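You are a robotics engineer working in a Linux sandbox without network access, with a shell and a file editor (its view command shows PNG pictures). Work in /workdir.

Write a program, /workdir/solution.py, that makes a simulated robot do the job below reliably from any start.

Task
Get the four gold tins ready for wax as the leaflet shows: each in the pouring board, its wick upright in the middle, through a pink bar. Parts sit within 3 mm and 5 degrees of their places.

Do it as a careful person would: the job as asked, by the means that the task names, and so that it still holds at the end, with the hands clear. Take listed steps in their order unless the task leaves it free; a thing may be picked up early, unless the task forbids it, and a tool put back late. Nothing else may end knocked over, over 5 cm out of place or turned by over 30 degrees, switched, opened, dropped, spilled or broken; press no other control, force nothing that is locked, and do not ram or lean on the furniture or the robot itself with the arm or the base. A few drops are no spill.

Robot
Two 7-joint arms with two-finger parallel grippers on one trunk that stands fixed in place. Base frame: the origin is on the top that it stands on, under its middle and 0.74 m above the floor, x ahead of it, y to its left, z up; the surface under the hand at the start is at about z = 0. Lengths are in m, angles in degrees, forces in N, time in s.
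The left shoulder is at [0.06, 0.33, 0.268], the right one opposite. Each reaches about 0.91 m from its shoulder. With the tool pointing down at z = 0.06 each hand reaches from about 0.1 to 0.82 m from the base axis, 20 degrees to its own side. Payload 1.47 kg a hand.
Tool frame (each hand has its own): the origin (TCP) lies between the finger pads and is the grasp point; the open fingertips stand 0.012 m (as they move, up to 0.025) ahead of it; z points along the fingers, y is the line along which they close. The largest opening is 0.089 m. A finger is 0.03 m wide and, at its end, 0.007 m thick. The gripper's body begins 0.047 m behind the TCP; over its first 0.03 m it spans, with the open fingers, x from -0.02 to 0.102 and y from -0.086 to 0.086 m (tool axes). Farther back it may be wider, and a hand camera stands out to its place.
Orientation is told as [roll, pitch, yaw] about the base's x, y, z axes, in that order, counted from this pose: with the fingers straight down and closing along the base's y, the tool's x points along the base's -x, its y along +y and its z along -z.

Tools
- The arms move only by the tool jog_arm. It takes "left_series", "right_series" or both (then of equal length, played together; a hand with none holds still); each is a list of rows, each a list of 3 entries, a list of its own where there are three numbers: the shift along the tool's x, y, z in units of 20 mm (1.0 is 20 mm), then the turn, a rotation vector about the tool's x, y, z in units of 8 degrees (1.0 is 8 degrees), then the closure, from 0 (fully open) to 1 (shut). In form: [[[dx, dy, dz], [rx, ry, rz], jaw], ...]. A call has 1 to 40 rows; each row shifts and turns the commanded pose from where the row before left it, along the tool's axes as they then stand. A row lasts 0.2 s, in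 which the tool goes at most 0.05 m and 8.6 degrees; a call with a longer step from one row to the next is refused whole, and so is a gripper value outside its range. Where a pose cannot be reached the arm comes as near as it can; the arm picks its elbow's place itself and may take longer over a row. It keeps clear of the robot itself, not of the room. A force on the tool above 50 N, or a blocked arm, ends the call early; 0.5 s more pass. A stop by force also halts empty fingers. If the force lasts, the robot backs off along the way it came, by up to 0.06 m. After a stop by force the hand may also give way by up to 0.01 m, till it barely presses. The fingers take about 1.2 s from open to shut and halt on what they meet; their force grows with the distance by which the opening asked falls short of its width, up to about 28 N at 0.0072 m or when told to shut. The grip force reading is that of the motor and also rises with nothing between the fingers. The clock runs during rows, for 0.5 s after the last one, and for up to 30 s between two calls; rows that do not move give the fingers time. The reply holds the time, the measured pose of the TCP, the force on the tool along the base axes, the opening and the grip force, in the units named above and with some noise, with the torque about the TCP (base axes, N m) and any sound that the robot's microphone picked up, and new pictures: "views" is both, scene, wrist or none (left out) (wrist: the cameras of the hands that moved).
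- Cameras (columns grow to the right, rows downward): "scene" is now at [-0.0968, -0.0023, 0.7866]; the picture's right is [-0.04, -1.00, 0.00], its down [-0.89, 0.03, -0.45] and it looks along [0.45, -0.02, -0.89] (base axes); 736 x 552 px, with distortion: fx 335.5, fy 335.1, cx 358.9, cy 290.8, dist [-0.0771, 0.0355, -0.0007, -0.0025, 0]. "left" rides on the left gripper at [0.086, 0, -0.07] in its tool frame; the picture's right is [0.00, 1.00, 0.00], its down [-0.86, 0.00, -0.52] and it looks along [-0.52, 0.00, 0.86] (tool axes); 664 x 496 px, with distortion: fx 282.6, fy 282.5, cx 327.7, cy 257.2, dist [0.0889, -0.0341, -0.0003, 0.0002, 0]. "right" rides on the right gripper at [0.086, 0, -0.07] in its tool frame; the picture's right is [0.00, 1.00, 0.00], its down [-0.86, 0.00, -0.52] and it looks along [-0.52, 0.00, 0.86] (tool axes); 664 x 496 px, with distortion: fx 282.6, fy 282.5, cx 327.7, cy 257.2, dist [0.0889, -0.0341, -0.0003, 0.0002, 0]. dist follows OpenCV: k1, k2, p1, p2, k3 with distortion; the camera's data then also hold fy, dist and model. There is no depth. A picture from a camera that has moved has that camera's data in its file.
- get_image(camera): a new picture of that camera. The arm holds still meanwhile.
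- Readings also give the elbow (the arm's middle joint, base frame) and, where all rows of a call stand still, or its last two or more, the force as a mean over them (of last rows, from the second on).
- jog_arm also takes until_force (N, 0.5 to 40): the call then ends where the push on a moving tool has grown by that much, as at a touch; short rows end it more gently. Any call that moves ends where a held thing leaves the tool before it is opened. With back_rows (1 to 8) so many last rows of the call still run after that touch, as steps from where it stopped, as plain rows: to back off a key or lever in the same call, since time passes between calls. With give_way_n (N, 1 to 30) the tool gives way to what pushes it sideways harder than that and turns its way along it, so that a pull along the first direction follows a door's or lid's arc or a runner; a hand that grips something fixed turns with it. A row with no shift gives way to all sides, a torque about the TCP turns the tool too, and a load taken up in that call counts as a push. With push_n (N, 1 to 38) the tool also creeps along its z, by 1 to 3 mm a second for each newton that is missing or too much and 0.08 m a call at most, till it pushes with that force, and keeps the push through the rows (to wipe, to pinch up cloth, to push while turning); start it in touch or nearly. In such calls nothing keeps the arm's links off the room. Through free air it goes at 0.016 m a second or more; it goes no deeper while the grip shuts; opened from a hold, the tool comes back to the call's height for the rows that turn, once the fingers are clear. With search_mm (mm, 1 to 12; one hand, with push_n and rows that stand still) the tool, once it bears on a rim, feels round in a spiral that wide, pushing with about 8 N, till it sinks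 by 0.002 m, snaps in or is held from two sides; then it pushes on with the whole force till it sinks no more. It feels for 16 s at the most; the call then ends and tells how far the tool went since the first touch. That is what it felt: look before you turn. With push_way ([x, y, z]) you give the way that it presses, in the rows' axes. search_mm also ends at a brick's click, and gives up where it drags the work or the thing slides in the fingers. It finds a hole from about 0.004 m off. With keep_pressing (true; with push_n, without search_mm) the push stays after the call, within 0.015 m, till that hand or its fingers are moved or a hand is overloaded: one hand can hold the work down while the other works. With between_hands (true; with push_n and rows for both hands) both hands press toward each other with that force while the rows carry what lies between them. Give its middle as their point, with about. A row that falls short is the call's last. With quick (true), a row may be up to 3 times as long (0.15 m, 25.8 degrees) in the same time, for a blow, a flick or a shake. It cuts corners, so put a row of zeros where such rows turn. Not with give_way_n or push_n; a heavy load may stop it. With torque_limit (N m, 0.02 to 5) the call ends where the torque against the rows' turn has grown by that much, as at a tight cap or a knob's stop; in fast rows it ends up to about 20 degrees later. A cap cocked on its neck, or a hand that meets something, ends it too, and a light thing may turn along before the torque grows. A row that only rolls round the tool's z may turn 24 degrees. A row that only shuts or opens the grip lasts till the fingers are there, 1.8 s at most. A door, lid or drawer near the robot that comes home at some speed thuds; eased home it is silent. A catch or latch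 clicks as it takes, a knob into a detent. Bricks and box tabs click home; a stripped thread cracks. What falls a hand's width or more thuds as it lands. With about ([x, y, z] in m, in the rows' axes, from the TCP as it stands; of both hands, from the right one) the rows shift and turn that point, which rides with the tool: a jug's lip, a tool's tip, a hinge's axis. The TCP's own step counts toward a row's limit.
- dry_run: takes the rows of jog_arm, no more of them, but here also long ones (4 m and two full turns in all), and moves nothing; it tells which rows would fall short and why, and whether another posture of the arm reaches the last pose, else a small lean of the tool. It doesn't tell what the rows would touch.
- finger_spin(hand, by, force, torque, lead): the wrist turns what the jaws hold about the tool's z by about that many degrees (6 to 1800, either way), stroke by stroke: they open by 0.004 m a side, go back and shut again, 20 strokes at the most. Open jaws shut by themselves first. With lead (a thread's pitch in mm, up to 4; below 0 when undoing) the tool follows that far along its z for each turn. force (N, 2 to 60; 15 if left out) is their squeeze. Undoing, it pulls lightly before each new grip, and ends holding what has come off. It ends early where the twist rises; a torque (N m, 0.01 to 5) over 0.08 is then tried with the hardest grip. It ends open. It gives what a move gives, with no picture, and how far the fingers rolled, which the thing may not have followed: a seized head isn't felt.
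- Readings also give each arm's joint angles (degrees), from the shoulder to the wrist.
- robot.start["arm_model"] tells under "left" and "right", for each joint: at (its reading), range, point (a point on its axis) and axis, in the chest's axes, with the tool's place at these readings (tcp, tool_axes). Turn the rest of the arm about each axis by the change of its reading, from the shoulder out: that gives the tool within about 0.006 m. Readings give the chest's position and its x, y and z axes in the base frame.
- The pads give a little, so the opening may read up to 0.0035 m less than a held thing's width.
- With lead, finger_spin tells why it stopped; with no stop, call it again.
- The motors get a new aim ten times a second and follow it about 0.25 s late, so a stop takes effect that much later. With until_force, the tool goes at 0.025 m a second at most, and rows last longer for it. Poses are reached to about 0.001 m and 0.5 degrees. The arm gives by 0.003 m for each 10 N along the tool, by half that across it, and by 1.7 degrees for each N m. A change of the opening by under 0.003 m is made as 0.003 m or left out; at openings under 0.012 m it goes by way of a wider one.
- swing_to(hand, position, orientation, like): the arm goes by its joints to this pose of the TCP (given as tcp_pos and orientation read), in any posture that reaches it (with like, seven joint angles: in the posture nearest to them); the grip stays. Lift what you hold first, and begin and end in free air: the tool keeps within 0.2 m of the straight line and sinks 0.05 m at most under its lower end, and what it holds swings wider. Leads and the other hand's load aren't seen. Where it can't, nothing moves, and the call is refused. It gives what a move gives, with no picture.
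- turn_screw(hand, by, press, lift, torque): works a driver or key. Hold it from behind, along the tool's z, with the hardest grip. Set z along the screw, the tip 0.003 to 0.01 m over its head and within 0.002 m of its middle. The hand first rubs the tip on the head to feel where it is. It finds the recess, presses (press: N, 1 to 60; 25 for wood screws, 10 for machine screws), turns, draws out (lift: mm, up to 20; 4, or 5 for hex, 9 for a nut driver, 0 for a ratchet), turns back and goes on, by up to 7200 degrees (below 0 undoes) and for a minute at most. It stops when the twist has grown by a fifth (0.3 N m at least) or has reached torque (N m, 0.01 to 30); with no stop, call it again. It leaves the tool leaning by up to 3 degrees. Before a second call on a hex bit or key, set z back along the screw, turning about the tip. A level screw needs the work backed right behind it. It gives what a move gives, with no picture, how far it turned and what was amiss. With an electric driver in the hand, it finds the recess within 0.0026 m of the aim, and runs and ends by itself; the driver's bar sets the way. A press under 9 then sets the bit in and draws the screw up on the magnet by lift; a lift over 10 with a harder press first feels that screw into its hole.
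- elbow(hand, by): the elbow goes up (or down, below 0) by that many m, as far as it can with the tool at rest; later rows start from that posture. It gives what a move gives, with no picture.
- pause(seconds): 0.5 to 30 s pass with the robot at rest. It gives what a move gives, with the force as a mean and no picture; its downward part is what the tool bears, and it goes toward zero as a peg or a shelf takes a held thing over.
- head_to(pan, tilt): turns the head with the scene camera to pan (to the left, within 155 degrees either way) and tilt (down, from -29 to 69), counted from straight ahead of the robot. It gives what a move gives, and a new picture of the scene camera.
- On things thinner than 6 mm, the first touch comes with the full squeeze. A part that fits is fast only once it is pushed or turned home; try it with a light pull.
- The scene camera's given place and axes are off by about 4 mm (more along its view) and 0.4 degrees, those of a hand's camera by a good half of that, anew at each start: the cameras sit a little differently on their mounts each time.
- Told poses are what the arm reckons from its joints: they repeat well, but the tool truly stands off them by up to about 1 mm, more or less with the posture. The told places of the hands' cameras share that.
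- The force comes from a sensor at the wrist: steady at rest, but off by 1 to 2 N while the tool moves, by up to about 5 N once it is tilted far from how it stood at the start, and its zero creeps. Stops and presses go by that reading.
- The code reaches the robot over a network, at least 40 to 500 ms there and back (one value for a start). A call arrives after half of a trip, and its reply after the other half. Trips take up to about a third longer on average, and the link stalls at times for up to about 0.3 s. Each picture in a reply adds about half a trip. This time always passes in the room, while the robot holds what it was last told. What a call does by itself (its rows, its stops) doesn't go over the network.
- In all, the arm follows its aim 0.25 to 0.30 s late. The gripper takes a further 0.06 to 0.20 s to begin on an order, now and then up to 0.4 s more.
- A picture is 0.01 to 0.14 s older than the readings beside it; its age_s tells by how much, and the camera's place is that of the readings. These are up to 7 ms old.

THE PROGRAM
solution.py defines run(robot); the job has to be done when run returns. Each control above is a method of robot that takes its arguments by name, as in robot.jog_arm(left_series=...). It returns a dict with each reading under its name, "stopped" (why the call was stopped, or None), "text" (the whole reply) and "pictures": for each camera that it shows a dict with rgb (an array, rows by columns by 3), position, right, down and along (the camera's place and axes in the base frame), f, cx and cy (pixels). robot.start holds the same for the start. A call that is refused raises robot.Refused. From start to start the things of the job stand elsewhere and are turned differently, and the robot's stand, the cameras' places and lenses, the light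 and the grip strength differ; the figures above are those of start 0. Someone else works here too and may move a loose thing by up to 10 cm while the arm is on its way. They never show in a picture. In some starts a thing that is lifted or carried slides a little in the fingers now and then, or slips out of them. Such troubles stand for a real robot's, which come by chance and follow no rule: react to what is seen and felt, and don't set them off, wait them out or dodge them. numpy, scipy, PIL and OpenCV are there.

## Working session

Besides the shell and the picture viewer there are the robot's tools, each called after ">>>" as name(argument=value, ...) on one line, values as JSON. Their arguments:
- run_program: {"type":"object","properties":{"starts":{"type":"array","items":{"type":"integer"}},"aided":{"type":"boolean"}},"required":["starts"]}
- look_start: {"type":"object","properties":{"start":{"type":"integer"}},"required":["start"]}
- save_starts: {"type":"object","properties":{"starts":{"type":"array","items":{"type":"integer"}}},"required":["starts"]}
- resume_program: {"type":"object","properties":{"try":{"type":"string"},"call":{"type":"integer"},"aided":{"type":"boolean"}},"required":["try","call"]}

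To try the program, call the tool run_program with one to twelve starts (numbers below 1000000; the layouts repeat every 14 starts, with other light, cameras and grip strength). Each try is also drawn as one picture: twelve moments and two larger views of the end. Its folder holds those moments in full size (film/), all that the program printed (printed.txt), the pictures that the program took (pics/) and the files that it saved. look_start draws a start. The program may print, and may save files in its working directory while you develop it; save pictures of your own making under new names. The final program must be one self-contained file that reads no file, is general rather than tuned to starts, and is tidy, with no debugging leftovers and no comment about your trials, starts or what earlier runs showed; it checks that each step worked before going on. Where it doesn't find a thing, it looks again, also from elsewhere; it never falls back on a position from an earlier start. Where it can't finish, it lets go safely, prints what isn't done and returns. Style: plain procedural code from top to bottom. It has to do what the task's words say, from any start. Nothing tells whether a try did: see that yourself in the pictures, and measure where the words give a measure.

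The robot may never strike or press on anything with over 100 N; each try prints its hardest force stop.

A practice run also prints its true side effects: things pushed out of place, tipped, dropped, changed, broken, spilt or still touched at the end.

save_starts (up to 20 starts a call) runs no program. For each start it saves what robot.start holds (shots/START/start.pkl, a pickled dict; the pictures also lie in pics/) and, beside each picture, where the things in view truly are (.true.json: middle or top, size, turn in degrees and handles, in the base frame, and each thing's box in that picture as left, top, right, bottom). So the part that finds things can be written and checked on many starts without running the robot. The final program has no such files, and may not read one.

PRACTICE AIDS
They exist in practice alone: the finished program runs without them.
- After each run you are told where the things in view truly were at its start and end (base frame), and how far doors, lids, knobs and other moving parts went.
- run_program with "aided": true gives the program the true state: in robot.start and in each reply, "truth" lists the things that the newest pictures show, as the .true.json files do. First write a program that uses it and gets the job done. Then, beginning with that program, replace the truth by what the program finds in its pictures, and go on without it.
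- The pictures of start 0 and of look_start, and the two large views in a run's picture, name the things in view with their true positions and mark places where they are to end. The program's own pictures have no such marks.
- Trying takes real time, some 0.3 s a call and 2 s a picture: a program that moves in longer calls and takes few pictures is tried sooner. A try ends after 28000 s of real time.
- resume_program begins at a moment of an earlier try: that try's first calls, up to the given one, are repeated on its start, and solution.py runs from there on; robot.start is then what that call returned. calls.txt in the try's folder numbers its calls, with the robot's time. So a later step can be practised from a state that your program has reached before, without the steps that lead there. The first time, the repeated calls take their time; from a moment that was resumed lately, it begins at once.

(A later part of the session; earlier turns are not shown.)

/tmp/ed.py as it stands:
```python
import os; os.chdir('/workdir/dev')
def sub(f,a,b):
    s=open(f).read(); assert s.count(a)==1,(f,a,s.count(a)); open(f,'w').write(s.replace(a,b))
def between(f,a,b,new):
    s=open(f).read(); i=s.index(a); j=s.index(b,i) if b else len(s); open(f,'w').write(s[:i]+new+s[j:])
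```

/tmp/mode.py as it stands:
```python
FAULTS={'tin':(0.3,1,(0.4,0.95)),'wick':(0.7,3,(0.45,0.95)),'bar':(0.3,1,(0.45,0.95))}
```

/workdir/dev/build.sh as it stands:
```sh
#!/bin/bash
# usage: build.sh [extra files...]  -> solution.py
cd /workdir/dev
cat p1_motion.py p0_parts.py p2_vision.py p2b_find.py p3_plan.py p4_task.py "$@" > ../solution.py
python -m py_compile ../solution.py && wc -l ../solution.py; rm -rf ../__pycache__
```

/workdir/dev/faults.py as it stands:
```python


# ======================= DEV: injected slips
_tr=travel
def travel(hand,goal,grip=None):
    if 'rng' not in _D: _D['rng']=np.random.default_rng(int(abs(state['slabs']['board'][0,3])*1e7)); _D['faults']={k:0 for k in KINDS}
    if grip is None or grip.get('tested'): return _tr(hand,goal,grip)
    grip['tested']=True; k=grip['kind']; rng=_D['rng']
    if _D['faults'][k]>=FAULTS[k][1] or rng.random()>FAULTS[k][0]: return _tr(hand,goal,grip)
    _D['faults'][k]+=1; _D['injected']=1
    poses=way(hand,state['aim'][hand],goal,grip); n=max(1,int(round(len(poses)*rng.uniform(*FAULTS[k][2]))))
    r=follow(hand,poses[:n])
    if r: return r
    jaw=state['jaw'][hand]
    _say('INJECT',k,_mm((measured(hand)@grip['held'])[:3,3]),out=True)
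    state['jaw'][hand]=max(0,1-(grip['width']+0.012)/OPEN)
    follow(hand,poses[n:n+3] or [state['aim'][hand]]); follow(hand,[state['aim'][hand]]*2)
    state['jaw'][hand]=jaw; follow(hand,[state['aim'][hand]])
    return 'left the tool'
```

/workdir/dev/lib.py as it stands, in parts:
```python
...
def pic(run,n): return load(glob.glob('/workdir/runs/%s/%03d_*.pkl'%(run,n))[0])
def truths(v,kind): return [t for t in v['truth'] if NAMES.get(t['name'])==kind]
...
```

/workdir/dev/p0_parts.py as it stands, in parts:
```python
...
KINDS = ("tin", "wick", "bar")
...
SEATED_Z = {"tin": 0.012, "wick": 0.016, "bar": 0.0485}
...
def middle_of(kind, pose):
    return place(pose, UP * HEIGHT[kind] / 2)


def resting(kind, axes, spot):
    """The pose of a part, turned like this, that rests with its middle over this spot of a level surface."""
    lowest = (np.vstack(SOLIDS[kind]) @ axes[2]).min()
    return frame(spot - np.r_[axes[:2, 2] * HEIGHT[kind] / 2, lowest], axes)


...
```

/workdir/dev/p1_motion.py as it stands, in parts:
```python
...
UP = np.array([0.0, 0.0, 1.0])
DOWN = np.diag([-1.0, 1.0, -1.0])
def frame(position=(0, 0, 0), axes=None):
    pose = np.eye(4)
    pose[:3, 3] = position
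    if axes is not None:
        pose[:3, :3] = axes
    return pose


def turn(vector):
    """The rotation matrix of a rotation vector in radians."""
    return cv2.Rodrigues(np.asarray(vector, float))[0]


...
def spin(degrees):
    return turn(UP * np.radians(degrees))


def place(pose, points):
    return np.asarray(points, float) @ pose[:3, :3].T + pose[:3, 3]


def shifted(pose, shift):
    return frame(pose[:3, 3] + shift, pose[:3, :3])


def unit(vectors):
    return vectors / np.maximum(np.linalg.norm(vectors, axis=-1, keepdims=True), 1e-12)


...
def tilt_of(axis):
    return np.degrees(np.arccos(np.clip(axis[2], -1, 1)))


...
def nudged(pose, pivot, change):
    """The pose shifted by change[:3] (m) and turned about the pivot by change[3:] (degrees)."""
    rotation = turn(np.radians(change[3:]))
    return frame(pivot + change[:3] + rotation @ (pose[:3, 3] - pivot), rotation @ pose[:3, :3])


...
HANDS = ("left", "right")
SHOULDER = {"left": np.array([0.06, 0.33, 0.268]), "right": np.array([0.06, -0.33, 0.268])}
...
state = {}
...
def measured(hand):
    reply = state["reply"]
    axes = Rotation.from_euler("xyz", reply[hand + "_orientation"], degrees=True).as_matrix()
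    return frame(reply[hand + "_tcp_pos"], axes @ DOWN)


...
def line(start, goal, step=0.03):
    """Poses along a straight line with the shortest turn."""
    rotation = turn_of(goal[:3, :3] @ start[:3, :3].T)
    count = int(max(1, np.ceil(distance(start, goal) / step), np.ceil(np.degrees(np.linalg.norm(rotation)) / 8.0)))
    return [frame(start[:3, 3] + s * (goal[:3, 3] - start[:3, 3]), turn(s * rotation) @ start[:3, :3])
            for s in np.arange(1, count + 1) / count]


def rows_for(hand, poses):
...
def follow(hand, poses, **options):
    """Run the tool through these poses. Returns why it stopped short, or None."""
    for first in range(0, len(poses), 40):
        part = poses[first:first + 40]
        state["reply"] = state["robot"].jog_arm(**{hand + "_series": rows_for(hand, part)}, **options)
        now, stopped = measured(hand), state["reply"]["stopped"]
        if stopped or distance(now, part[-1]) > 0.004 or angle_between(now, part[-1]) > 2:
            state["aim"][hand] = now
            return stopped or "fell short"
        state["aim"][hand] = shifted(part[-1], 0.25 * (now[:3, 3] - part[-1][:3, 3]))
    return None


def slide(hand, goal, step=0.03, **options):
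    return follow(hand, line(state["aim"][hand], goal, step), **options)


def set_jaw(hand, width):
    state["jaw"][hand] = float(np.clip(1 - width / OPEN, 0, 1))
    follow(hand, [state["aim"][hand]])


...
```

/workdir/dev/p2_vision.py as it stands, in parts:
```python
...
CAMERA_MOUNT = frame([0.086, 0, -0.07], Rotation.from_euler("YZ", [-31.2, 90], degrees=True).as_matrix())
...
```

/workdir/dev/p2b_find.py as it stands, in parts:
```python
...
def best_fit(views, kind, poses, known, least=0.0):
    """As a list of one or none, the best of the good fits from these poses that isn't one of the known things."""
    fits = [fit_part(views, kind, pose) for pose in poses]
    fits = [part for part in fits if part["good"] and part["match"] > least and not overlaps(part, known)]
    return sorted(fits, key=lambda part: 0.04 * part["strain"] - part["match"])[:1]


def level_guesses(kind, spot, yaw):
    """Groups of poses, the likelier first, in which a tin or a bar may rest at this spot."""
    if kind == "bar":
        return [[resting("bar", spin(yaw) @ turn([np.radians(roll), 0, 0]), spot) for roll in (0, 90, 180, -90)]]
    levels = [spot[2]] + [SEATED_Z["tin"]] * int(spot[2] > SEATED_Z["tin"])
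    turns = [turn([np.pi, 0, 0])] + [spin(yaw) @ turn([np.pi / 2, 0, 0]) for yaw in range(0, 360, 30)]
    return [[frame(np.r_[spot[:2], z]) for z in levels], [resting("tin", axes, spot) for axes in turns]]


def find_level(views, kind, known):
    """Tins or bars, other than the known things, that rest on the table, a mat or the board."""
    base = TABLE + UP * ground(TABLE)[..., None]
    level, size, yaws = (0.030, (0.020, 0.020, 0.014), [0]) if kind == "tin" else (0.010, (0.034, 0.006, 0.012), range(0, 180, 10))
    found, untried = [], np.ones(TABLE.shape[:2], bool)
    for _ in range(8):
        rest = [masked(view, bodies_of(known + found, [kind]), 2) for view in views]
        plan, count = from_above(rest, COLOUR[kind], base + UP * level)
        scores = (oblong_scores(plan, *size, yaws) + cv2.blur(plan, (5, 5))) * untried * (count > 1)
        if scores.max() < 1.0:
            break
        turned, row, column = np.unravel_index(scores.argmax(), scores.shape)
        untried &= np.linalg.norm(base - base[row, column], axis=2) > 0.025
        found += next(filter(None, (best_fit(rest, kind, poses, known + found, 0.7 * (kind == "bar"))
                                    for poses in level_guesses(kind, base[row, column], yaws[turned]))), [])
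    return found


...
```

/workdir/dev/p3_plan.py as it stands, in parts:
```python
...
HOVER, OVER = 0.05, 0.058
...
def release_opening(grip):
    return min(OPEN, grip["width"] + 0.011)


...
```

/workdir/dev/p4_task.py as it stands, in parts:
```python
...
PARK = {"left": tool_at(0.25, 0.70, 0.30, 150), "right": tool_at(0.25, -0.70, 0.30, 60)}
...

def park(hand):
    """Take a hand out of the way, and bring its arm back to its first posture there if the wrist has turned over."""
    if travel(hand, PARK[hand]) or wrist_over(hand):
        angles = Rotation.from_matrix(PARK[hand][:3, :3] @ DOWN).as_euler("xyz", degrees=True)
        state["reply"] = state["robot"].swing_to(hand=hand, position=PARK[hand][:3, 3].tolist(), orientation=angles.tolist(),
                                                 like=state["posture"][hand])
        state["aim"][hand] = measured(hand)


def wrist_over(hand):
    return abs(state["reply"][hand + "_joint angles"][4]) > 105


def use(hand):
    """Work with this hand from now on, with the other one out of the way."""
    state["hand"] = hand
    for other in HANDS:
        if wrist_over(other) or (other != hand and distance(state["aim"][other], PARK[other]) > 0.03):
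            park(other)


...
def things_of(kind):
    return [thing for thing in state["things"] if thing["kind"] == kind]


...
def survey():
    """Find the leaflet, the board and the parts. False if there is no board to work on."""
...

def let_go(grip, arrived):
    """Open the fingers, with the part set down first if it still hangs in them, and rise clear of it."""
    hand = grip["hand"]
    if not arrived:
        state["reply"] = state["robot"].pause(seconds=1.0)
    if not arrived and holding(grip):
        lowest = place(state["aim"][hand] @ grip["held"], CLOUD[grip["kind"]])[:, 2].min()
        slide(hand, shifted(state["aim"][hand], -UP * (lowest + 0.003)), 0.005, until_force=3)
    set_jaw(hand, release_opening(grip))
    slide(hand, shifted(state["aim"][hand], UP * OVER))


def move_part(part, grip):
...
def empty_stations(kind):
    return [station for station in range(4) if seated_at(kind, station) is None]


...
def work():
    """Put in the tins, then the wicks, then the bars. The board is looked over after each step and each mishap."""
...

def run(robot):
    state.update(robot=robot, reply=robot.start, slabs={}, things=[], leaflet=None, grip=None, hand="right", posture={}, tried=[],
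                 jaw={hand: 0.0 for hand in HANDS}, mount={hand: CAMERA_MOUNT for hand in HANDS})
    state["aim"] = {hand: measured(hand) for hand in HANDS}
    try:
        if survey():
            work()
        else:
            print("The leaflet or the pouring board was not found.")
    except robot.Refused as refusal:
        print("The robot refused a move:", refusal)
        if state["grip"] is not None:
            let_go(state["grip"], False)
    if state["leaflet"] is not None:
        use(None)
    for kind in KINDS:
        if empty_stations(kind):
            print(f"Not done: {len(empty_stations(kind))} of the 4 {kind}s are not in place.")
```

```bash
cd /workdir/dev; grep -n "found tin\|INJECT\|SEARCH\|look_over\|refit tin False" /workdir/runs/016_start42/log.txt | head -60
cat > /tmp/t1.py <<'E'
exec(open('/workdir/dev/lib.py').read())
for ns in [(3,4,5),(12,13,14),(18,19,20),(23,24,25),(28,29,30)]:
    vs=[pic('016_start42',n) for n in ns]
    known=state['things']
    print(ns,[ (t['centre'],t['tilt']) for t in truths(vs[0],'tin')], len(things_of('tin')))
    for f in (find_level,find_slanted):
        t=time.time(); r=f(vs,'tin',known)
        print('  ',f.__name__,'%.1fs'%(time.time()-t),[(middle_of('tin',p['pose'])*1000,round(tilt_of(p['pose'][:3,2])),p['matches'],round(p['strain'],1)) for p in r])
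E
python /tmp/t1.py
```

```text
8:  26   found tin [0.64] score 0.00 seen 0.48 at [233.0, 217.0, 31.1] tilt 89.3 err [-1.0, -14.0, 4.1] truetilt 0
21:  26 look_over [310.0, -330.0, 0.0] 9 ['board', 'wick mat']
29:  52   found tin [0.81] score 0.00 seen 1.00 at [353.3, 342.7, 27.5] tilt 1.8 err [0.3, -0.3, 0.5] truetilt 0
30:  52   found tin [0.77] score 0.00 seen 1.00 at [238.9, 311.4, 27.5] tilt 1.3 err [-0.1, 0.4, 0.5] truetilt 0
31:  52   found tin [0.9] score 0.00 seen 1.00 at [381.3, 221.5, 26.8] tilt 12.0 err [0.3, 0.5, 0.8] truetilt 13
44:  52 look_over [310.0, 330.0, 0.0] 12 ['board', 'wick mat', 'tin mat']
52:  57   refit tin False [0.21 0.  ] seen 1.00 strain 0.3 at [231.1, 218.8, 31.0] tilt 89.7 err [-59.9, -32.2, 4.0] truetilt 0
60:  72   found tin [0.78] score 0.00 seen 0.92 at [313.1, 258.6, 27.3] tilt 1.1 err [0.1, 0.6, 0.3] truetilt 0
65:  72 look_over [213.1, 210.4, 0.0] 12 ['board', 'wick mat', 'tin mat']
66:  72 SEARCH 11 -> 12 pics 12 14 tin None at [313.1, 258.6, 27.3] tilt 1.1 err [0.1, 0.6, 0.3] truetilt 0
75:  91 INJECT tin [348.0, -13.4, 59.3]
82: 109   found tin [0.5] score 0.00 seen 1.00 at [341.4, -8.1, 25.3] tilt 174.1 err [1.4, 4.9, -5.7] truetilt 30
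87: 109 look_over [341.3, -63.8, 0.0] 12 ['board', 'wick mat', 'tin mat']
88: 109 SEARCH 11 -> 12 pics 18 20 tin None at [341.4, -8.1, 25.3] tilt 174.1 err [1.4, 4.9, -5.7] truetilt 30
96: 115   refit tin False [0.35] seen 1.00 strain 0.4 at [338.3, -8.8, 25.4] tilt 174.0 err [-1.7, 4.2, -5.6] truetilt 30
103: 130   found tin [0.56] score 0.00 seen 1.00 at [341.6, -11.6, 28.0] tilt 165.3 err [1.6, 1.4, -3.0] truetilt 30
108: 130 look_over [343.0, -6.6, 0.0] 12 ['board', 'wick mat', 'tin mat']
109: 130 SEARCH 11 -> 12 pics 23 25 tin None at [341.6, -11.6, 28.0] tilt 165.3 err [1.6, 1.4, -3.0] truetilt 30
117: 136   refit tin False [0.33] seen 1.00 strain 1.9 at [339.2, -13.0, 31.9] tilt 163.3 err [-0.8, -0.0, 0.9] truetilt 30
124: 151   found tin [0.54] score 0.00 seen 1.00 at [341.5, -11.8, 28.0] tilt 165.1 err [1.5, 1.2, -3.0] truetilt 30
129: 151 look_over [342.2, -6.3, 0.0] 12 ['board', 'wick mat', 'tin mat']
130: 151 SEARCH 11 -> 12 pics 28 30 tin None at [341.5, -11.8, 28.0] tilt 165.1 err [1.5, 1.2, -3.0] truetilt 30
151: 187   found tin [0.74] score 0.00 seen 1.00 at [297.8, 92.0, 27.8] tilt 92.8 err [-0.2, -1.0, -0.2] truetilt 90
156: 187 look_over [309.8, 107.6, 0.0] 12 ['board', 'wick mat', 'tin mat']
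157: 187 SEARCH 11 -> 12 pics 35 37 tin None at [297.8, 92.0, 27.8] tilt 92.8 err [-0.2, -1.0, -0.2] truetilt 90
179: 222   found tin [0.9] score 0.00 seen 1.00 at [299.9, 90.6, 21.6] tilt 0.7 err [-0.1, 0.6, 0.6] truetilt 0
184: 222 look_over [300.0, 90.6, 0.0] 12 ['board', 'wick mat', 'tin mat']
185: 222 SEARCH 11 -> 12 pics 42 44 tin None at [299.9, 90.6, 21.6] tilt 0.7 err [-0.1, 0.6, 0.6] truetilt 0
278: 342 INJECT wick [332.3, -116.8, 72.8]
298: 365 look_over [336.7, -86.7, 0.0] 12 ['board', 'wick mat', 'tin mat']
299: 365 SEARCH 11 -> 12 pics 65 67 wick None at [330.0, -109.7, 54.4] tilt 18.0 err [-0.0, 0.3, 0.4] truetilt 18
323: 384 look_over [333.6, -99.1, 0.0] 12 ['board', 'wick mat', 'tin mat']
324: 384 SEARCH 11 -> 12 pics 70 72 wick None at [330.1, -109.9, 54.1] tilt 18.0 err [0.1, 0.1, 0.1] truetilt 18
333: 396 INJECT wick [337.4, -90.1, 73.6]
353: 417 look_over [337.7, -86.7, 0.0] 12 ['board', 'wick mat', 'tin mat']
354: 417 SEARCH 11 -> 12 pics 76 78 wick 0 at [336.6, -87.9, 53.2] tilt 0.2 err [-0.4, 0.1, 0.2] truetilt 0
363: 432 INJECT wick [244.5, -131.5, 71.6]
382: 451 look_over [242.6, -89.7, 0.0] 12 ['board', 'wick mat', 'tin mat']
383: 451 SEARCH 11 -> 12 pics 82 84 wick None at [245.2, -131.4, 59.1] tilt 0.4 err [0.2, -0.4, 0.1] truetilt 0
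475: 555 INJECT bar [261.5, -173.0, 107.5]
495: 574 look_over [251.5, -124.0, 0.0] 12 ['board', 'wick mat', 'tin mat']
496: 574 SEARCH 11 -> 12 pics 105 107 bar None at [292.0, -171.1, 30.9] tilt 88.6 err [-0.0, -0.1, -0.1] truetilt 90 dyaw -0.1
530: 619 look_over [318.9, -557.6, 0.0] 12 ['board', 'wick mat', 'tin mat']
531: 619 SEARCH 11 -> 12 pics 112 114 bar None at [320.1, -550.1, 8.2] tilt 89.9 err [0.1, -0.1, -0.8] truetilt 90 dyaw 0.0
(3, 4, 5) [([0.239, 0.311, 0.027], 0), ([0.353, 0.343, 0.027], 0), ([0.234, 0.231, 0.027], 0), ([0.381, 0.221, 0.026], 13)] 0
   find_level 0.7s []
   find_slanted 1.0s []
(12, 13, 14) [([0.239, 0.311, 0.027], 0), ([0.353, 0.343, 0.027], 0), ([0.313, 0.258, 0.027], 0), ([0.381, 0.221, 0.026], 13)] 3
   find_level 0.2s [(array([313.08, 258.59,  27.35]), 1, array([0.78]), np.float64(0.4))]
   find_slanted 1.0s [(array([313.59, 258.55,  28.05]), 1, array([0.75]), np.float64(3.0))]
(18, 19, 20) [([0.239, 0.311, 0.027], 0), ([0.353, 0.343, 0.027], 0), ([0.313, 0.258, 0.027], 0), ([0.34, -0.013, 0.031], 30)] 3
   find_level 0.3s [(array([341.41,  -8.1 ,  25.3 ]), 174, array([0.5]), np.float64(1.1))]
   find_slanted 0.9s [(array([340.5 , -12.94,  31.54]), 30, array([0.93]), np.float64(1.7))]
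(23, 24, 25) [([0.239, 0.311, 0.027], 0), ([0.353, 0.343, 0.027], 0), ([0.313, 0.258, 0.027], 0), ([0.34, -0.013, 0.031], 30)] 3
   find_level 0.3s [(array([341.61, -11.63,  28.05]), 165, array([0.56]), np.float64(2.4))]
   find_slanted 0.8s [(array([340.46, -12.87,  30.97]), 30, array([0.82]), np.float64(1.7))]
(28, 29, 30) [([0.239, 0.311, 0.027], 0), ([0.353, 0.343, 0.027], 0), ([0.313, 0.258, 0.027], 0), ([0.34, -0.013, 0.031], 30)] 3
   find_level 0.3s [(array([341.47, -11.77,  27.99]), 165, array([0.54]), np.float64(2.5))]
   find_slanted 0.9s [(array([340.24, -12.76,  31.16]), 30, array([0.83]), np.float64(1.7))]
```

```bash
cd /workdir/dev; cat > /tmp/t2.py <<'E'
exec(open('/workdir/dev/lib.py').read())
for run in ('016_start42','014_start28'):
  for n in (1,2,6,7):
    v=pic(run,n); print(run,n,v['read']['clock'],[(t['centre'],t['tilt']) for t in truths(v,'tin')])
E
python /tmp/t2.py; ls /workdir/runs/016_start42 | grep -v pkl
```

```text
016_start42 1 8.6 [([0.239, 0.311, 0.027], 0), ([0.353, 0.343, 0.027], 0), ([0.234, 0.231, 0.027], 0), ([0.381, 0.221, 0.026], 13)]
016_start42 2 16.2 [([0.239, 0.311, 0.027], 0), ([0.353, 0.343, 0.027], 0), ([0.234, 0.231, 0.027], 0), ([0.381, 0.221, 0.026], 13)]
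016_start42 6 40.0 [([0.239, 0.311, 0.027], 0), ([0.353, 0.343, 0.027], 0), ([0.234, 0.231, 0.027], 0), ([0.381, 0.221, 0.026], 13)]
016_start42 7 43.7 [([0.239, 0.311, 0.027], 0), ([0.353, 0.343, 0.027], 0), ([0.234, 0.231, 0.027], 0), ([0.381, 0.221, 0.026], 13)]
014_start28 1 9.1 [([0.239, 0.311, 0.027], 0), ([0.353, 0.343, 0.027], 0), ([0.234, 0.231, 0.027], 0), ([0.381, 0.221, 0.026], 13)]
014_start28 2 17.2 [([0.239, 0.311, 0.027], 0), ([0.353, 0.343, 0.027], 0), ([0.234, 0.231, 0.027], 0), ([0.381, 0.221, 0.026], 13)]
014_start28 6 43.4 [([0.239, 0.311, 0.027], 0), ([0.353, 0.343, 0.027], 0), ([0.234, 0.231, 0.027], 0), ([0.381, 0.221, 0.026], 13)]
014_start28 7 47.4 [([0.239, 0.311, 0.027], 0), ([0.353, 0.343, 0.027], 0), ([0.234, 0.231, 0.027], 0), ([0.381, 0.221, 0.026], 13)]
calls.txt
film
film.png
log.txt
pics
printed.txt
solution.py
```

```bash
cd /workdir/dev; cat > /tmp/e.py <<'E'
exec(open('/tmp/ed.py').read())
between('p2b_find.py','def level_guesses','def find_level','''def level_guesses(kind, spot, yaw):
    """Groups of poses in which a tin or a bar may rest at this spot, the likelier first, each with the match that it needs."""
    if kind == "bar":
        return [([resting("bar", spin(yaw) @ turn([np.radians(roll), 0, 0]), spot) for roll in (0, 90, 180, -90)], 0.7)]
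    levels = [spot[2]] + [SEATED_Z["tin"]] * int(spot[2] > SEATED_Z["tin"])
    turns = [turn([np.pi, 0, 0])] + [spin(yaw) @ turn([np.pi / 2, 0, 0]) for yaw in range(0, 360, 30)]
    return [([frame(np.r_[spot[:2], z]) for z in levels], 0.5), ([resting("tin", axes, spot) for axes in turns], 0.7)]


''')
sub('p2b_find.py','''(best_fit(rest, kind, poses, known + found, 0.7 * (kind == "bar"))
                                    for poses in level_guesses''','''(best_fit(rest, kind, poses, known + found, least)
                                    for poses, least in level_guesses''')
sub('p1_motion.py','''        state["reply"] = state["robot"].jog_arm(**{hand + "_series": rows_for(hand, part)}, **options)
''','''        try:
            state["reply"] = state["robot"].jog_arm(**{hand + "_series": rows_for(hand, part)}, **options)
        except state["robot"].Refused:
            return "refused"
''')
between('p4_task.py','def park(hand):','def wrist_over','''def park(hand):
    """Take a hand out of the way, and bring its arm back to its first posture there if the wrist has turned over."""
    if travel(hand, PARK[hand]) or wrist_over(hand):
        angles = Rotation.from_matrix(PARK[hand][:3, :3] @ DOWN).as_euler("xyz", degrees=True)
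        try:
            state["reply"] = state["robot"].swing_to(hand=hand, position=PARK[hand][:3, 3].tolist(), orientation=angles.tolist(),
                                                     like=state["posture"][hand])
        except state["robot"].Refused:
            print(f"The {hand} arm could not swing back to its resting place.")
        state["aim"][hand] = measured(hand)


''')
between('p4_task.py','def run(robot):',None,'''def run(robot):
    state.update(robot=robot, reply=robot.start, slabs={}, things=[], leaflet=None, grip=None, hand="right", posture={}, tried=[],
                 jaw={hand: 0.0 for hand in HANDS}, mount={hand: CAMERA_MOUNT for hand in HANDS})
    state["aim"] = {hand: measured(hand) for hand in HANDS}
    surveyed = False
    for _ in range(3):
        try:
            surveyed = surveyed or survey()
            if surveyed:
                work()
                break
        except Exception as error:
            print("A step broke off:", repr(error))
            if state["grip"] is not None:
                let_go(state["grip"], False)
    if not surveyed:
        print("The leaflet or the pouring board was not found.")
    if "board" in state["slabs"]:
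        use(None)
    for kind in KINDS:
        if empty_stations(kind):
            print(f"Not done: {len(empty_stations(kind))} of the 4 {kind}s are not in place.")
''')
sub('p4_task.py','''    let_go(grip, arrived)
    state["grip"] = None
''','''    let_go(grip, arrived)
''')
sub('p4_task.py','''    set_jaw(hand, release_opening(grip))
    slide(hand, shifted(state["aim"][hand], UP * OVER))
''','''    set_jaw(hand, release_opening(grip))
    state["grip"] = None
    slide(hand, shifted(state["aim"][hand], UP * OVER))
''')
E
python /tmp/e.py; python /tmp/t1.py; grep -n '"lost at"' p*.py
```

```text
(3, 4, 5) [([0.239, 0.311, 0.027], 0), ([0.353, 0.343, 0.027], 0), ([0.234, 0.231, 0.027], 0), ([0.381, 0.221, 0.026], 13)] 0
   find_level 0.7s []
   find_slanted 0.9s []
(12, 13, 14) [([0.239, 0.311, 0.027], 0), ([0.353, 0.343, 0.027], 0), ([0.313, 0.258, 0.027], 0), ([0.381, 0.221, 0.026], 13)] 3
   find_level 0.1s [(array([313.08, 258.59,  27.35]), 1, array([0.78]), np.float64(0.4))]
   find_slanted 0.9s [(array([313.59, 258.55,  28.05]), 1, array([0.75]), np.float64(3.0))]
(18, 19, 20) [([0.239, 0.311, 0.027], 0), ([0.353, 0.343, 0.027], 0), ([0.313, 0.258, 0.027], 0), ([0.34, -0.013, 0.031], 30)] 3
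   find_level 1.1s []
   find_slanted 0.9s [(array([340.5 , -12.94,  31.54]), 30, array([0.93]), np.float64(1.7))]
(23, 24, 25) [([0.239, 0.311, 0.027], 0), ([0.353, 0.343, 0.027], 0), ([0.313, 0.258, 0.027], 0), ([0.34, -0.013, 0.031], 30)] 3
   find_level 1.4s []
   find_slanted 0.9s [(array([340.46, -12.87,  30.97]), 30, array([0.82]), np.float64(1.7))]
(28, 29, 30) [([0.239, 0.311, 0.027], 0), ([0.353, 0.343, 0.027], 0), ([0.313, 0.258, 0.027], 0), ([0.34, -0.013, 0.031], 30)] 3
   find_level 1.3s []
   find_slanted 0.8s [(array([340.24, -12.76,  31.16]), 30, array([0.83]), np.float64(1.7))]
p4_task.py:96:    state["lost at"] = part["pose"][:3, 3]
p4_task.py:175:    state["lost at"] = np.array([0.31, SHOULDER["left" if len(things_of("tin")) < 4 else "right"][1], 0.0])
p4_task.py:363:    state["lost at"] = (measured(grip["hand"]) @ grip["held"])[:3, 3]
p4_task.py:420:            near = state["lost at"]
```

```bash
cd /workdir/dev; cat > /tmp/e.py <<'E'
exec(open('/tmp/ed.py').read())
sub('p4_task.py','''    if "board" in state["slabs"]:
        use(None)''','''    if state["leaflet"] is not None and "board" in state["slabs"]:
        use(None)''')
sub('faults.py','''    jaw=state['jaw'][hand]
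''','''    jaw=state['jaw'][hand]
    if len(FAULTS[k])>3:
        a=state['aim'][hand]; c=shifted(a,UP*max(0,0.11-a[2,3])); out=unit(c[:3,3]*[1,1,0]-SHOULDER[hand]*[1,1,0])
        ax=np.cross(out,UP)*FAULTS[k][3]
        follow(hand,line(a,c)+line(c,nudged(c,c[:3,3],np.r_[0,0,0,ax]))); poses=poses[:n]
''')
E
python /tmp/e.py; echo "FAULTS={'tin':(0,0,(0.2,0.8)),'wick':(0.6,2,(0.2,0.6),55),'bar':(0,0,(0.2,0.8))}" > /tmp/mode.py; ./build.sh wrap.py faults.py /tmp/mode.py
```

```text
1556 ../solution.py
```

>>> run_program(starts=[46,47,48], aided=true)

```text
start 46: the program ran to its end; ended at 1014 s after 643 calls; force stops 0; side effects: none; picture: runs/017_start46/film.png
truly, at the start (base frame, m): pouring board middle [0.335, -0.106, 0.011], turned -89.0 degrees; gold tin middle [0.261, 0.353, 0.027], turned 95.0 degrees; waxed wick middle [0.246, -0.303, 0.043], turned -90.0 degrees; wick bar middle [0.211, -0.437, 0.011], turned -171.0 degrees; gold tin middle [0.408, 0.35, 0.027], turned -28.0 degrees; waxed wick middle [0.302, -0.303, 0.043], turned -90.0 degrees; wick bar middle [0.302, -0.4, 0.014], turned -90.0 degrees; gold tin middle [0.28, 0.245, 0.027], turned 100.0 degrees; waxed wick middle [0.358, -0.303, 0.043], turned -90.0 degrees; wick bar middle [0.358, -0.4, 0.014], turned -90.0 degrees; gold tin middle [0.382, 0.243, 0.027], turned -86.0 degrees; waxed wick middle [0.414, -0.303, 0.043], turned -90.0 degrees; wick bar middle [0.444, -0.39, 0.011], turned 164.0 degrees; wick leaflet middle [0.576, -0.082, 0.133], turned -92.0 degrees; wick board middle [0.33, -0.365, 0.003], turned -90.0 degrees; kraft card bundle middle [0.65, -0.46, 0.017], turned -88.0 degrees
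truly, at the end (base frame, m): pouring board middle [0.335, -0.106, 0.011], turned -89.0 degrees; gold tin middle [0.286, -0.058, 0.033], turned 42.0 degrees; waxed wick middle [0.383, -0.153, 0.053], turned -79.0 degrees; wick bar middle [0.384, -0.153, 0.056], turned -90.0 degrees; gold tin middle [0.383, -0.056, 0.033], turned -85.0 degrees; waxed wick middle [0.287, -0.153, 0.053], turned 16.0 degrees; wick bar middle [0.288, -0.058, 0.056], turned -90.0 degrees; gold tin middle [0.288, -0.153, 0.033], turned 57.0 degrees; waxed wick middle [0.383, -0.056, 0.053], turned -54.0 degrees; wick bar middle [0.384, -0.056, 0.056], turned -89.0 degrees; gold tin middle [0.383, -0.152, 0.033], turned -124.0 degrees; waxed wick middle [0.287, -0.058, 0.053], turned -50.0 degrees; wick bar middle [0.288, -0.154, 0.056], turned 91.0 degrees
  90 take tin False 0.0779 pic 14
 106 SEARCH 11 -> 12 pics 16 18 tin None at [344.7, 266.4, 26.3] tilt 2.6 err [-0.3, -0.6, -0.7] truetilt 0
 225   stop right fell short [-0.7, 0.8, 0.1] [0.3, -0.3, -0.1]
 225 INJECT wick [406.6, -227.4, 56.2]
 252 SEARCH 11 -> 12 pics 37 39 wick None at [400.9, -231.1, 36.1] tilt 0.3 err [-1.1, -0.1, -0.9] truetilt 0
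 293   stop right fell short [0.3, 0.9, -0.0] [0.1, -0.2, 0.0]
 293 INJECT wick [327.3, -177.1, 81.6]
 317 SEARCH 11 -> 12 pics 47 49 wick None at [353.5, -166.3, 51.4] tilt 52.0 err [0.5, -0.3, -0.6] truetilt 52
 464   stop right stopped in row 10 (right hand): the held thing left the tool [32.7, -129.3, -79.1] [0.4, -0.2, 0.3]
 464 bring bar False [32.7, -129.3, -21.1] 0.0616
 482 SEARCH 11 -> 12 pics 74 76 bar None at [421.6, -353.2, 13.3] tilt 88.3 err [-0.4, -1.2, -1.7] truetilt 90 dyaw 0.0
 482 MOVE right bar [421.6, -353.2, 13.3] tilt 88 -> 2 cost 21 w 71 lean 60/28
 576 inspect bar 3 False lost at [288.0, -155.3, 55.9] tilt 0.1 err [-5.0, -4.3, -5.1] truetilt 90 dyaw 0.9 pic 90
 778 SEARCH 10 -> 11 pics 92 130 bar None at [293.0, -151.7, 60.5] tilt 91.3 err [-0.0, -0.7, -0.5] truetilt 90 dyaw 0.2
 793 MOVE right bar [293.0, -151.7, 60.5] tilt 91 -> None cost 26 w 71 lean 30/61
 828 inspect bar 2 False known at [380.2, -152.5, 55.2] tilt 0.3 err [-0.8, -0.5, -0.8] truetilt 0 dyaw 0.4 pic 137
 869 SEARCH 10 -> 12 pics 138 146 wick None at [284.2, -174.1, 49.1] tilt 38.5 err [0.2, 0.9, -1.9] truetilt 38
 869 MOVE right bar [380.2, -152.5, 55.2] tilt 0 -> None cost 2 w 71 lean 0/0
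 914 SEARCH 11 -> 12 pics 151 153 bar None at [319.8, -511.2, 8.1] tilt 2.4 err [-1.2, -0.2, 0.1] truetilt 0 dyaw -0.0
 926 take wick False 0.022 pic 155
1014 END pics 170 min elbow 0.2131 cpu 80
1014 END off [('tin', [(1.5), (0.7), (1.5), (1.7)]), ('wick', [(1.6), (1.0), (0.9), (1.8)]), ('bar', [(2.1), (1.7), (0.6), (0.8)])]

start 47: the program ran to its end; ended at 651 s after 400 calls; force stops 0; side effects: none; picture: runs/017_start47/film.png
truly, at the start (base frame, m): pouring board middle [0.32, -0.091, 0.011], turned -93.0 degrees; gold tin middle [0.272, 0.394, 0.027], turned 136.0 degrees; waxed wick middle [0.256, -0.255, 0.043], turned -87.0 degrees; wick bar middle [0.233, -0.322, 0.011], turned 131.0 degrees; gold tin middle [0.386, 0.421, 0.026], turned 83.0 degrees; waxed wick middle [0.312, -0.252, 0.043], turned -87.0 degrees; wick bar middle [0.316, -0.349, 0.014], turned -87.0 degrees; gold tin middle [0.291, 0.239, 0.027], turned -172.0 degrees; waxed wick middle [0.368, -0.25, 0.043], turned -87.0 degrees; wick bar middle [0.372, -0.346, 0.014], turned -87.0 degrees; gold tin middle [0.399, 0.251, 0.027], turned -146.0 degrees; waxed wick middle [0.423, -0.247, 0.043], turned -87.0 degrees; wick bar middle [0.442, -0.404, 0.011], turned -26.0 degrees; wick leaflet middle [0.599, -0.097, 0.133], turned -89.0 degrees; wick board middle [0.342, -0.313, 0.003], turned -87.0 degrees; kraft card bundle middle [0.65, -0.41, 0.017], turned -88.0 degrees
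truly, at the end (base frame, m): pouring board middle [0.32, -0.091, 0.011], turned -93.0 degrees; gold tin middle [0.372, -0.045, 0.033], turned 71.0 degrees; waxed wick middle [0.276, -0.04, 0.053], turned -44.0 degrees; wick bar middle [0.371, -0.046, 0.056], turned 87.0 degrees; gold tin middle [0.275, -0.04, 0.033], turned 3.0 degrees; waxed wick middle [0.27, -0.137, 0.053], turned -6.0 degrees; wick bar middle [0.275, -0.04, 0.056], turned -92.0 degrees; gold tin middle [0.365, -0.142, 0.033], turned 149.0 degrees; waxed wick middle [0.371, -0.045, 0.053], turned -59.0 degrees; wick bar middle [0.365, -0.141, 0.056], turned -93.0 degrees; gold tin middle [0.271, -0.136, 0.033], turned 163.0 degrees; waxed wick middle [0.365, -0.142, 0.053], turned -21.0 degrees; wick bar middle [0.27, -0.136, 0.056], turned 86.0 degrees
 196   stop right fell short [-0.3, -0.1, -0.7] [0.0, -0.2, 0.4]
 196 INJECT wick [347.8, -210.0, 45.5]
 223 SEARCH 11 -> 12 pics 30 32 wick None at [374.5, -187.7, 24.7] tilt 63.0 err [-0.5, 0.3, -0.3] truetilt 63
 223 MOVE right wick [374.5, -187.7, 24.7] tilt 63 -> None cost 32 w 3 lean 0/48
 295 SEARCH 11 -> 12 pics 40 42 wick None at [321.4, -529.5, 36.1] tilt 0.9 err [0.4, 0.5, -0.9] truetilt 0
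 360 INJECT wick [467.7, -201.6, 71.2]
 383 SEARCH 11 -> 12 pics 54 56 wick None at [419.8, -224.1, 8.9] tilt 92.0 err [-0.2, -0.1, -0.1] truetilt 92
 383 MOVE right wick [419.8, -224.1, 8.9] tilt 92 -> None cost 51 w 3 lean 0/2
 403 take wick False 0.022 pic 58
 403 MOVE right wick [420.3, -224.0, 8.9] tilt 93 -> None cost 50 w 3 lean 0/3
 437 SEARCH 11 -> 12 pics 63 65 wick None at [340.1, -270.3, 11.8] tilt 97.6 err [-0.9, 0.7, -0.2] truetilt 97
 437 MOVE right wick [340.1, -270.3, 11.8] tilt 98 -> None cost 21 w 3 lean 30/53
 480 SEARCH 11 -> 12 pics 70 72 wick None at [319.2, -260.8, 42.4] tilt 0.4 err [-0.8, 0.2, -0.6] truetilt 0
 649   stop right fell short [0.1, 0.0, 4.0] [0.1, -0.4, 0.2]
 651 END pics 98 min elbow 0.198 cpu 66
 651 END off [('tin', [(1.7), (0.7), (0.7), (1.5)]), ('wick', [(0.9), (1.6), (0.8), (0.9)]), ('bar', [(0.7), (0.7), (0.7), (0.7)])]

start 48: the program ran to its end; ended at 1296 s after 799 calls; force stops 0; side effects: none; picture: runs/017_start48/film.png
truly, at the start (base frame, m): pouring board middle [0.335, -0.08, 0.011], turned -87.0 degrees; gold tin middle [0.274, 0.41, 0.027], turned 145.0 degrees; waxed wick middle [0.246, -0.253, 0.043], turned -90.0 degrees; gold tin middle [0.406, 0.396, 0.027], turned 126.0 degrees; waxed wick middle [0.302, -0.253, 0.043], turned -90.0 degrees; wick bar middle [0.295, -0.322, 0.014], turned -67.0 degrees; gold tin middle [0.266, 0.307, 0.027], turned -106.0 degrees; waxed wick middle [0.358, -0.253, 0.043], turned -90.0 degrees; wick bar middle [0.358, -0.35, 0.014], turned -90.0 degrees; gold tin middle [0.388, 0.266, 0.027], turned 138.0 degrees; waxed wick middle [0.414, -0.253, 0.043], turned -90.0 degrees; wick bar middle [0.369, -0.48, 0.008], turned -42.0 degrees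; wick leaflet middle [0.596, -0.035, 0.133], turned -90.0 degrees; wick board middle [0.33, -0.315, 0.003], turned -90.0 degrees; kraft card bundle middle [0.65, -0.41, 0.017], turned -88.0 degrees
truly, at the end (base frame, m): pouring board middle [0.335, -0.08, 0.011], turned -87.0 degrees; gold tin middle [0.285, -0.035, 0.033], turned 77.0 degrees; waxed wick middle [0.24, -0.55, 0.037], turned 128.0 degrees; wick bar middle [0.205, -0.386, 0.011], turned -163.0 degrees; gold tin middle [0.38, -0.029, 0.033], turned 68.0 degrees; waxed wick middle [0.285, -0.036, 0.053], turned -62.0 degrees; wick bar middle [0.295, -0.322, 0.014], turned -67.0 degrees; gold tin middle [0.291, -0.131, 0.033], turned -152.0 degrees; waxed wick middle [0.38, -0.03, 0.053], turned -52.0 degrees; wick bar middle [0.358, -0.35, 0.014], turned -90.0 degrees; gold tin middle [0.386, -0.125, 0.033], turned 86.0 degrees; waxed wick middle [0.443, -0.158, 0.006], turned -1.0 degrees; wick bar middle [0.369, -0.48, 0.008], turned -42.0 degrees
 234 INJECT wick [466.8, -210.2, 67.8]
 252   stop right fell short [6.6, 82.2, -8.4] [0.0, 0.1, -0.1]
 273 SEARCH 11 -> 12 pics 40 42 wick None at [444.2, -156.2, 5.6] tilt 96.9 err [-0.8, 0.8, -0.4] truetilt 97
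 273 MOVE right wick [444.2, -156.2, 5.6] tilt 97 -> None cost 58 w 1 lean 7/0
 292 take wick False 0.0095 pic 44
 292 MOVE right wick [442.2, -155.2, 5.5] tilt 96 -> None cost 60 w 1 lean 12/0
 309 take wick False 0.01 pic 46
 309 MOVE right wick [444.3, -155.4, 5.2] tilt 95 -> None cost 62 w 1 lean 11/0
 327 take wick False 0.01 pic 48
 327 MOVE right wick [445.4, -156.3, 5.0] tilt 95 -> None cost 64 w 1 lean 11/0
 331 take wick False 0.01 pic 49
 344 SEARCH 11 -> 12 pics 51 53 wick None at [444.1, -158.0, 5.9] tilt 95.9 err [0.1, 1.0, -0.1] truetilt 97
 344 MOVE right wick [444.1, -158.0, 5.9] tilt 96 -> None cost 66 w 1 lean 6/0
 381 take wick False 0.0095 pic 57
 381 MOVE right wick [444.1, -158.3, 5.1] tilt 97 -> None cost 68 w 1 lean 12/0
 395 take wick False 0.01 pic 59
 395 MOVE right wick [443.5, -157.7, 4.8] tilt 97 -> None cost 70 w 1 lean 12/0
 412 take wick False 0.01 pic 61
 412 MOVE right wick [445.3, -157.9, 4.5] tilt 97 -> None cost 75 w 1 lean 12/0
 430 take wick False 0.01 pic 63
 430 MOVE right wick [443.4, -158.0, 4.4] tilt 98 -> None cost 76 w 1 lean 13/0
A step broke off: AssertionError('too long')
A step broke off: AssertionError('too long')
A step broke off: AssertionError('too long')
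Not done: 2 of the 4 wicks are not in place.
Not done: 4 of the 4 bars are not in place.
1296 END pics 220 min elbow 0.237 cpu 190
1296 END off [('tin', [(0.2), (1.0), (0.2), (0.8)]), ('wick', [(1.1), (1.4), (80.7), (95.1)]), ('bar', [(307.9), (290.1), (221.2), (195.7)])]
```

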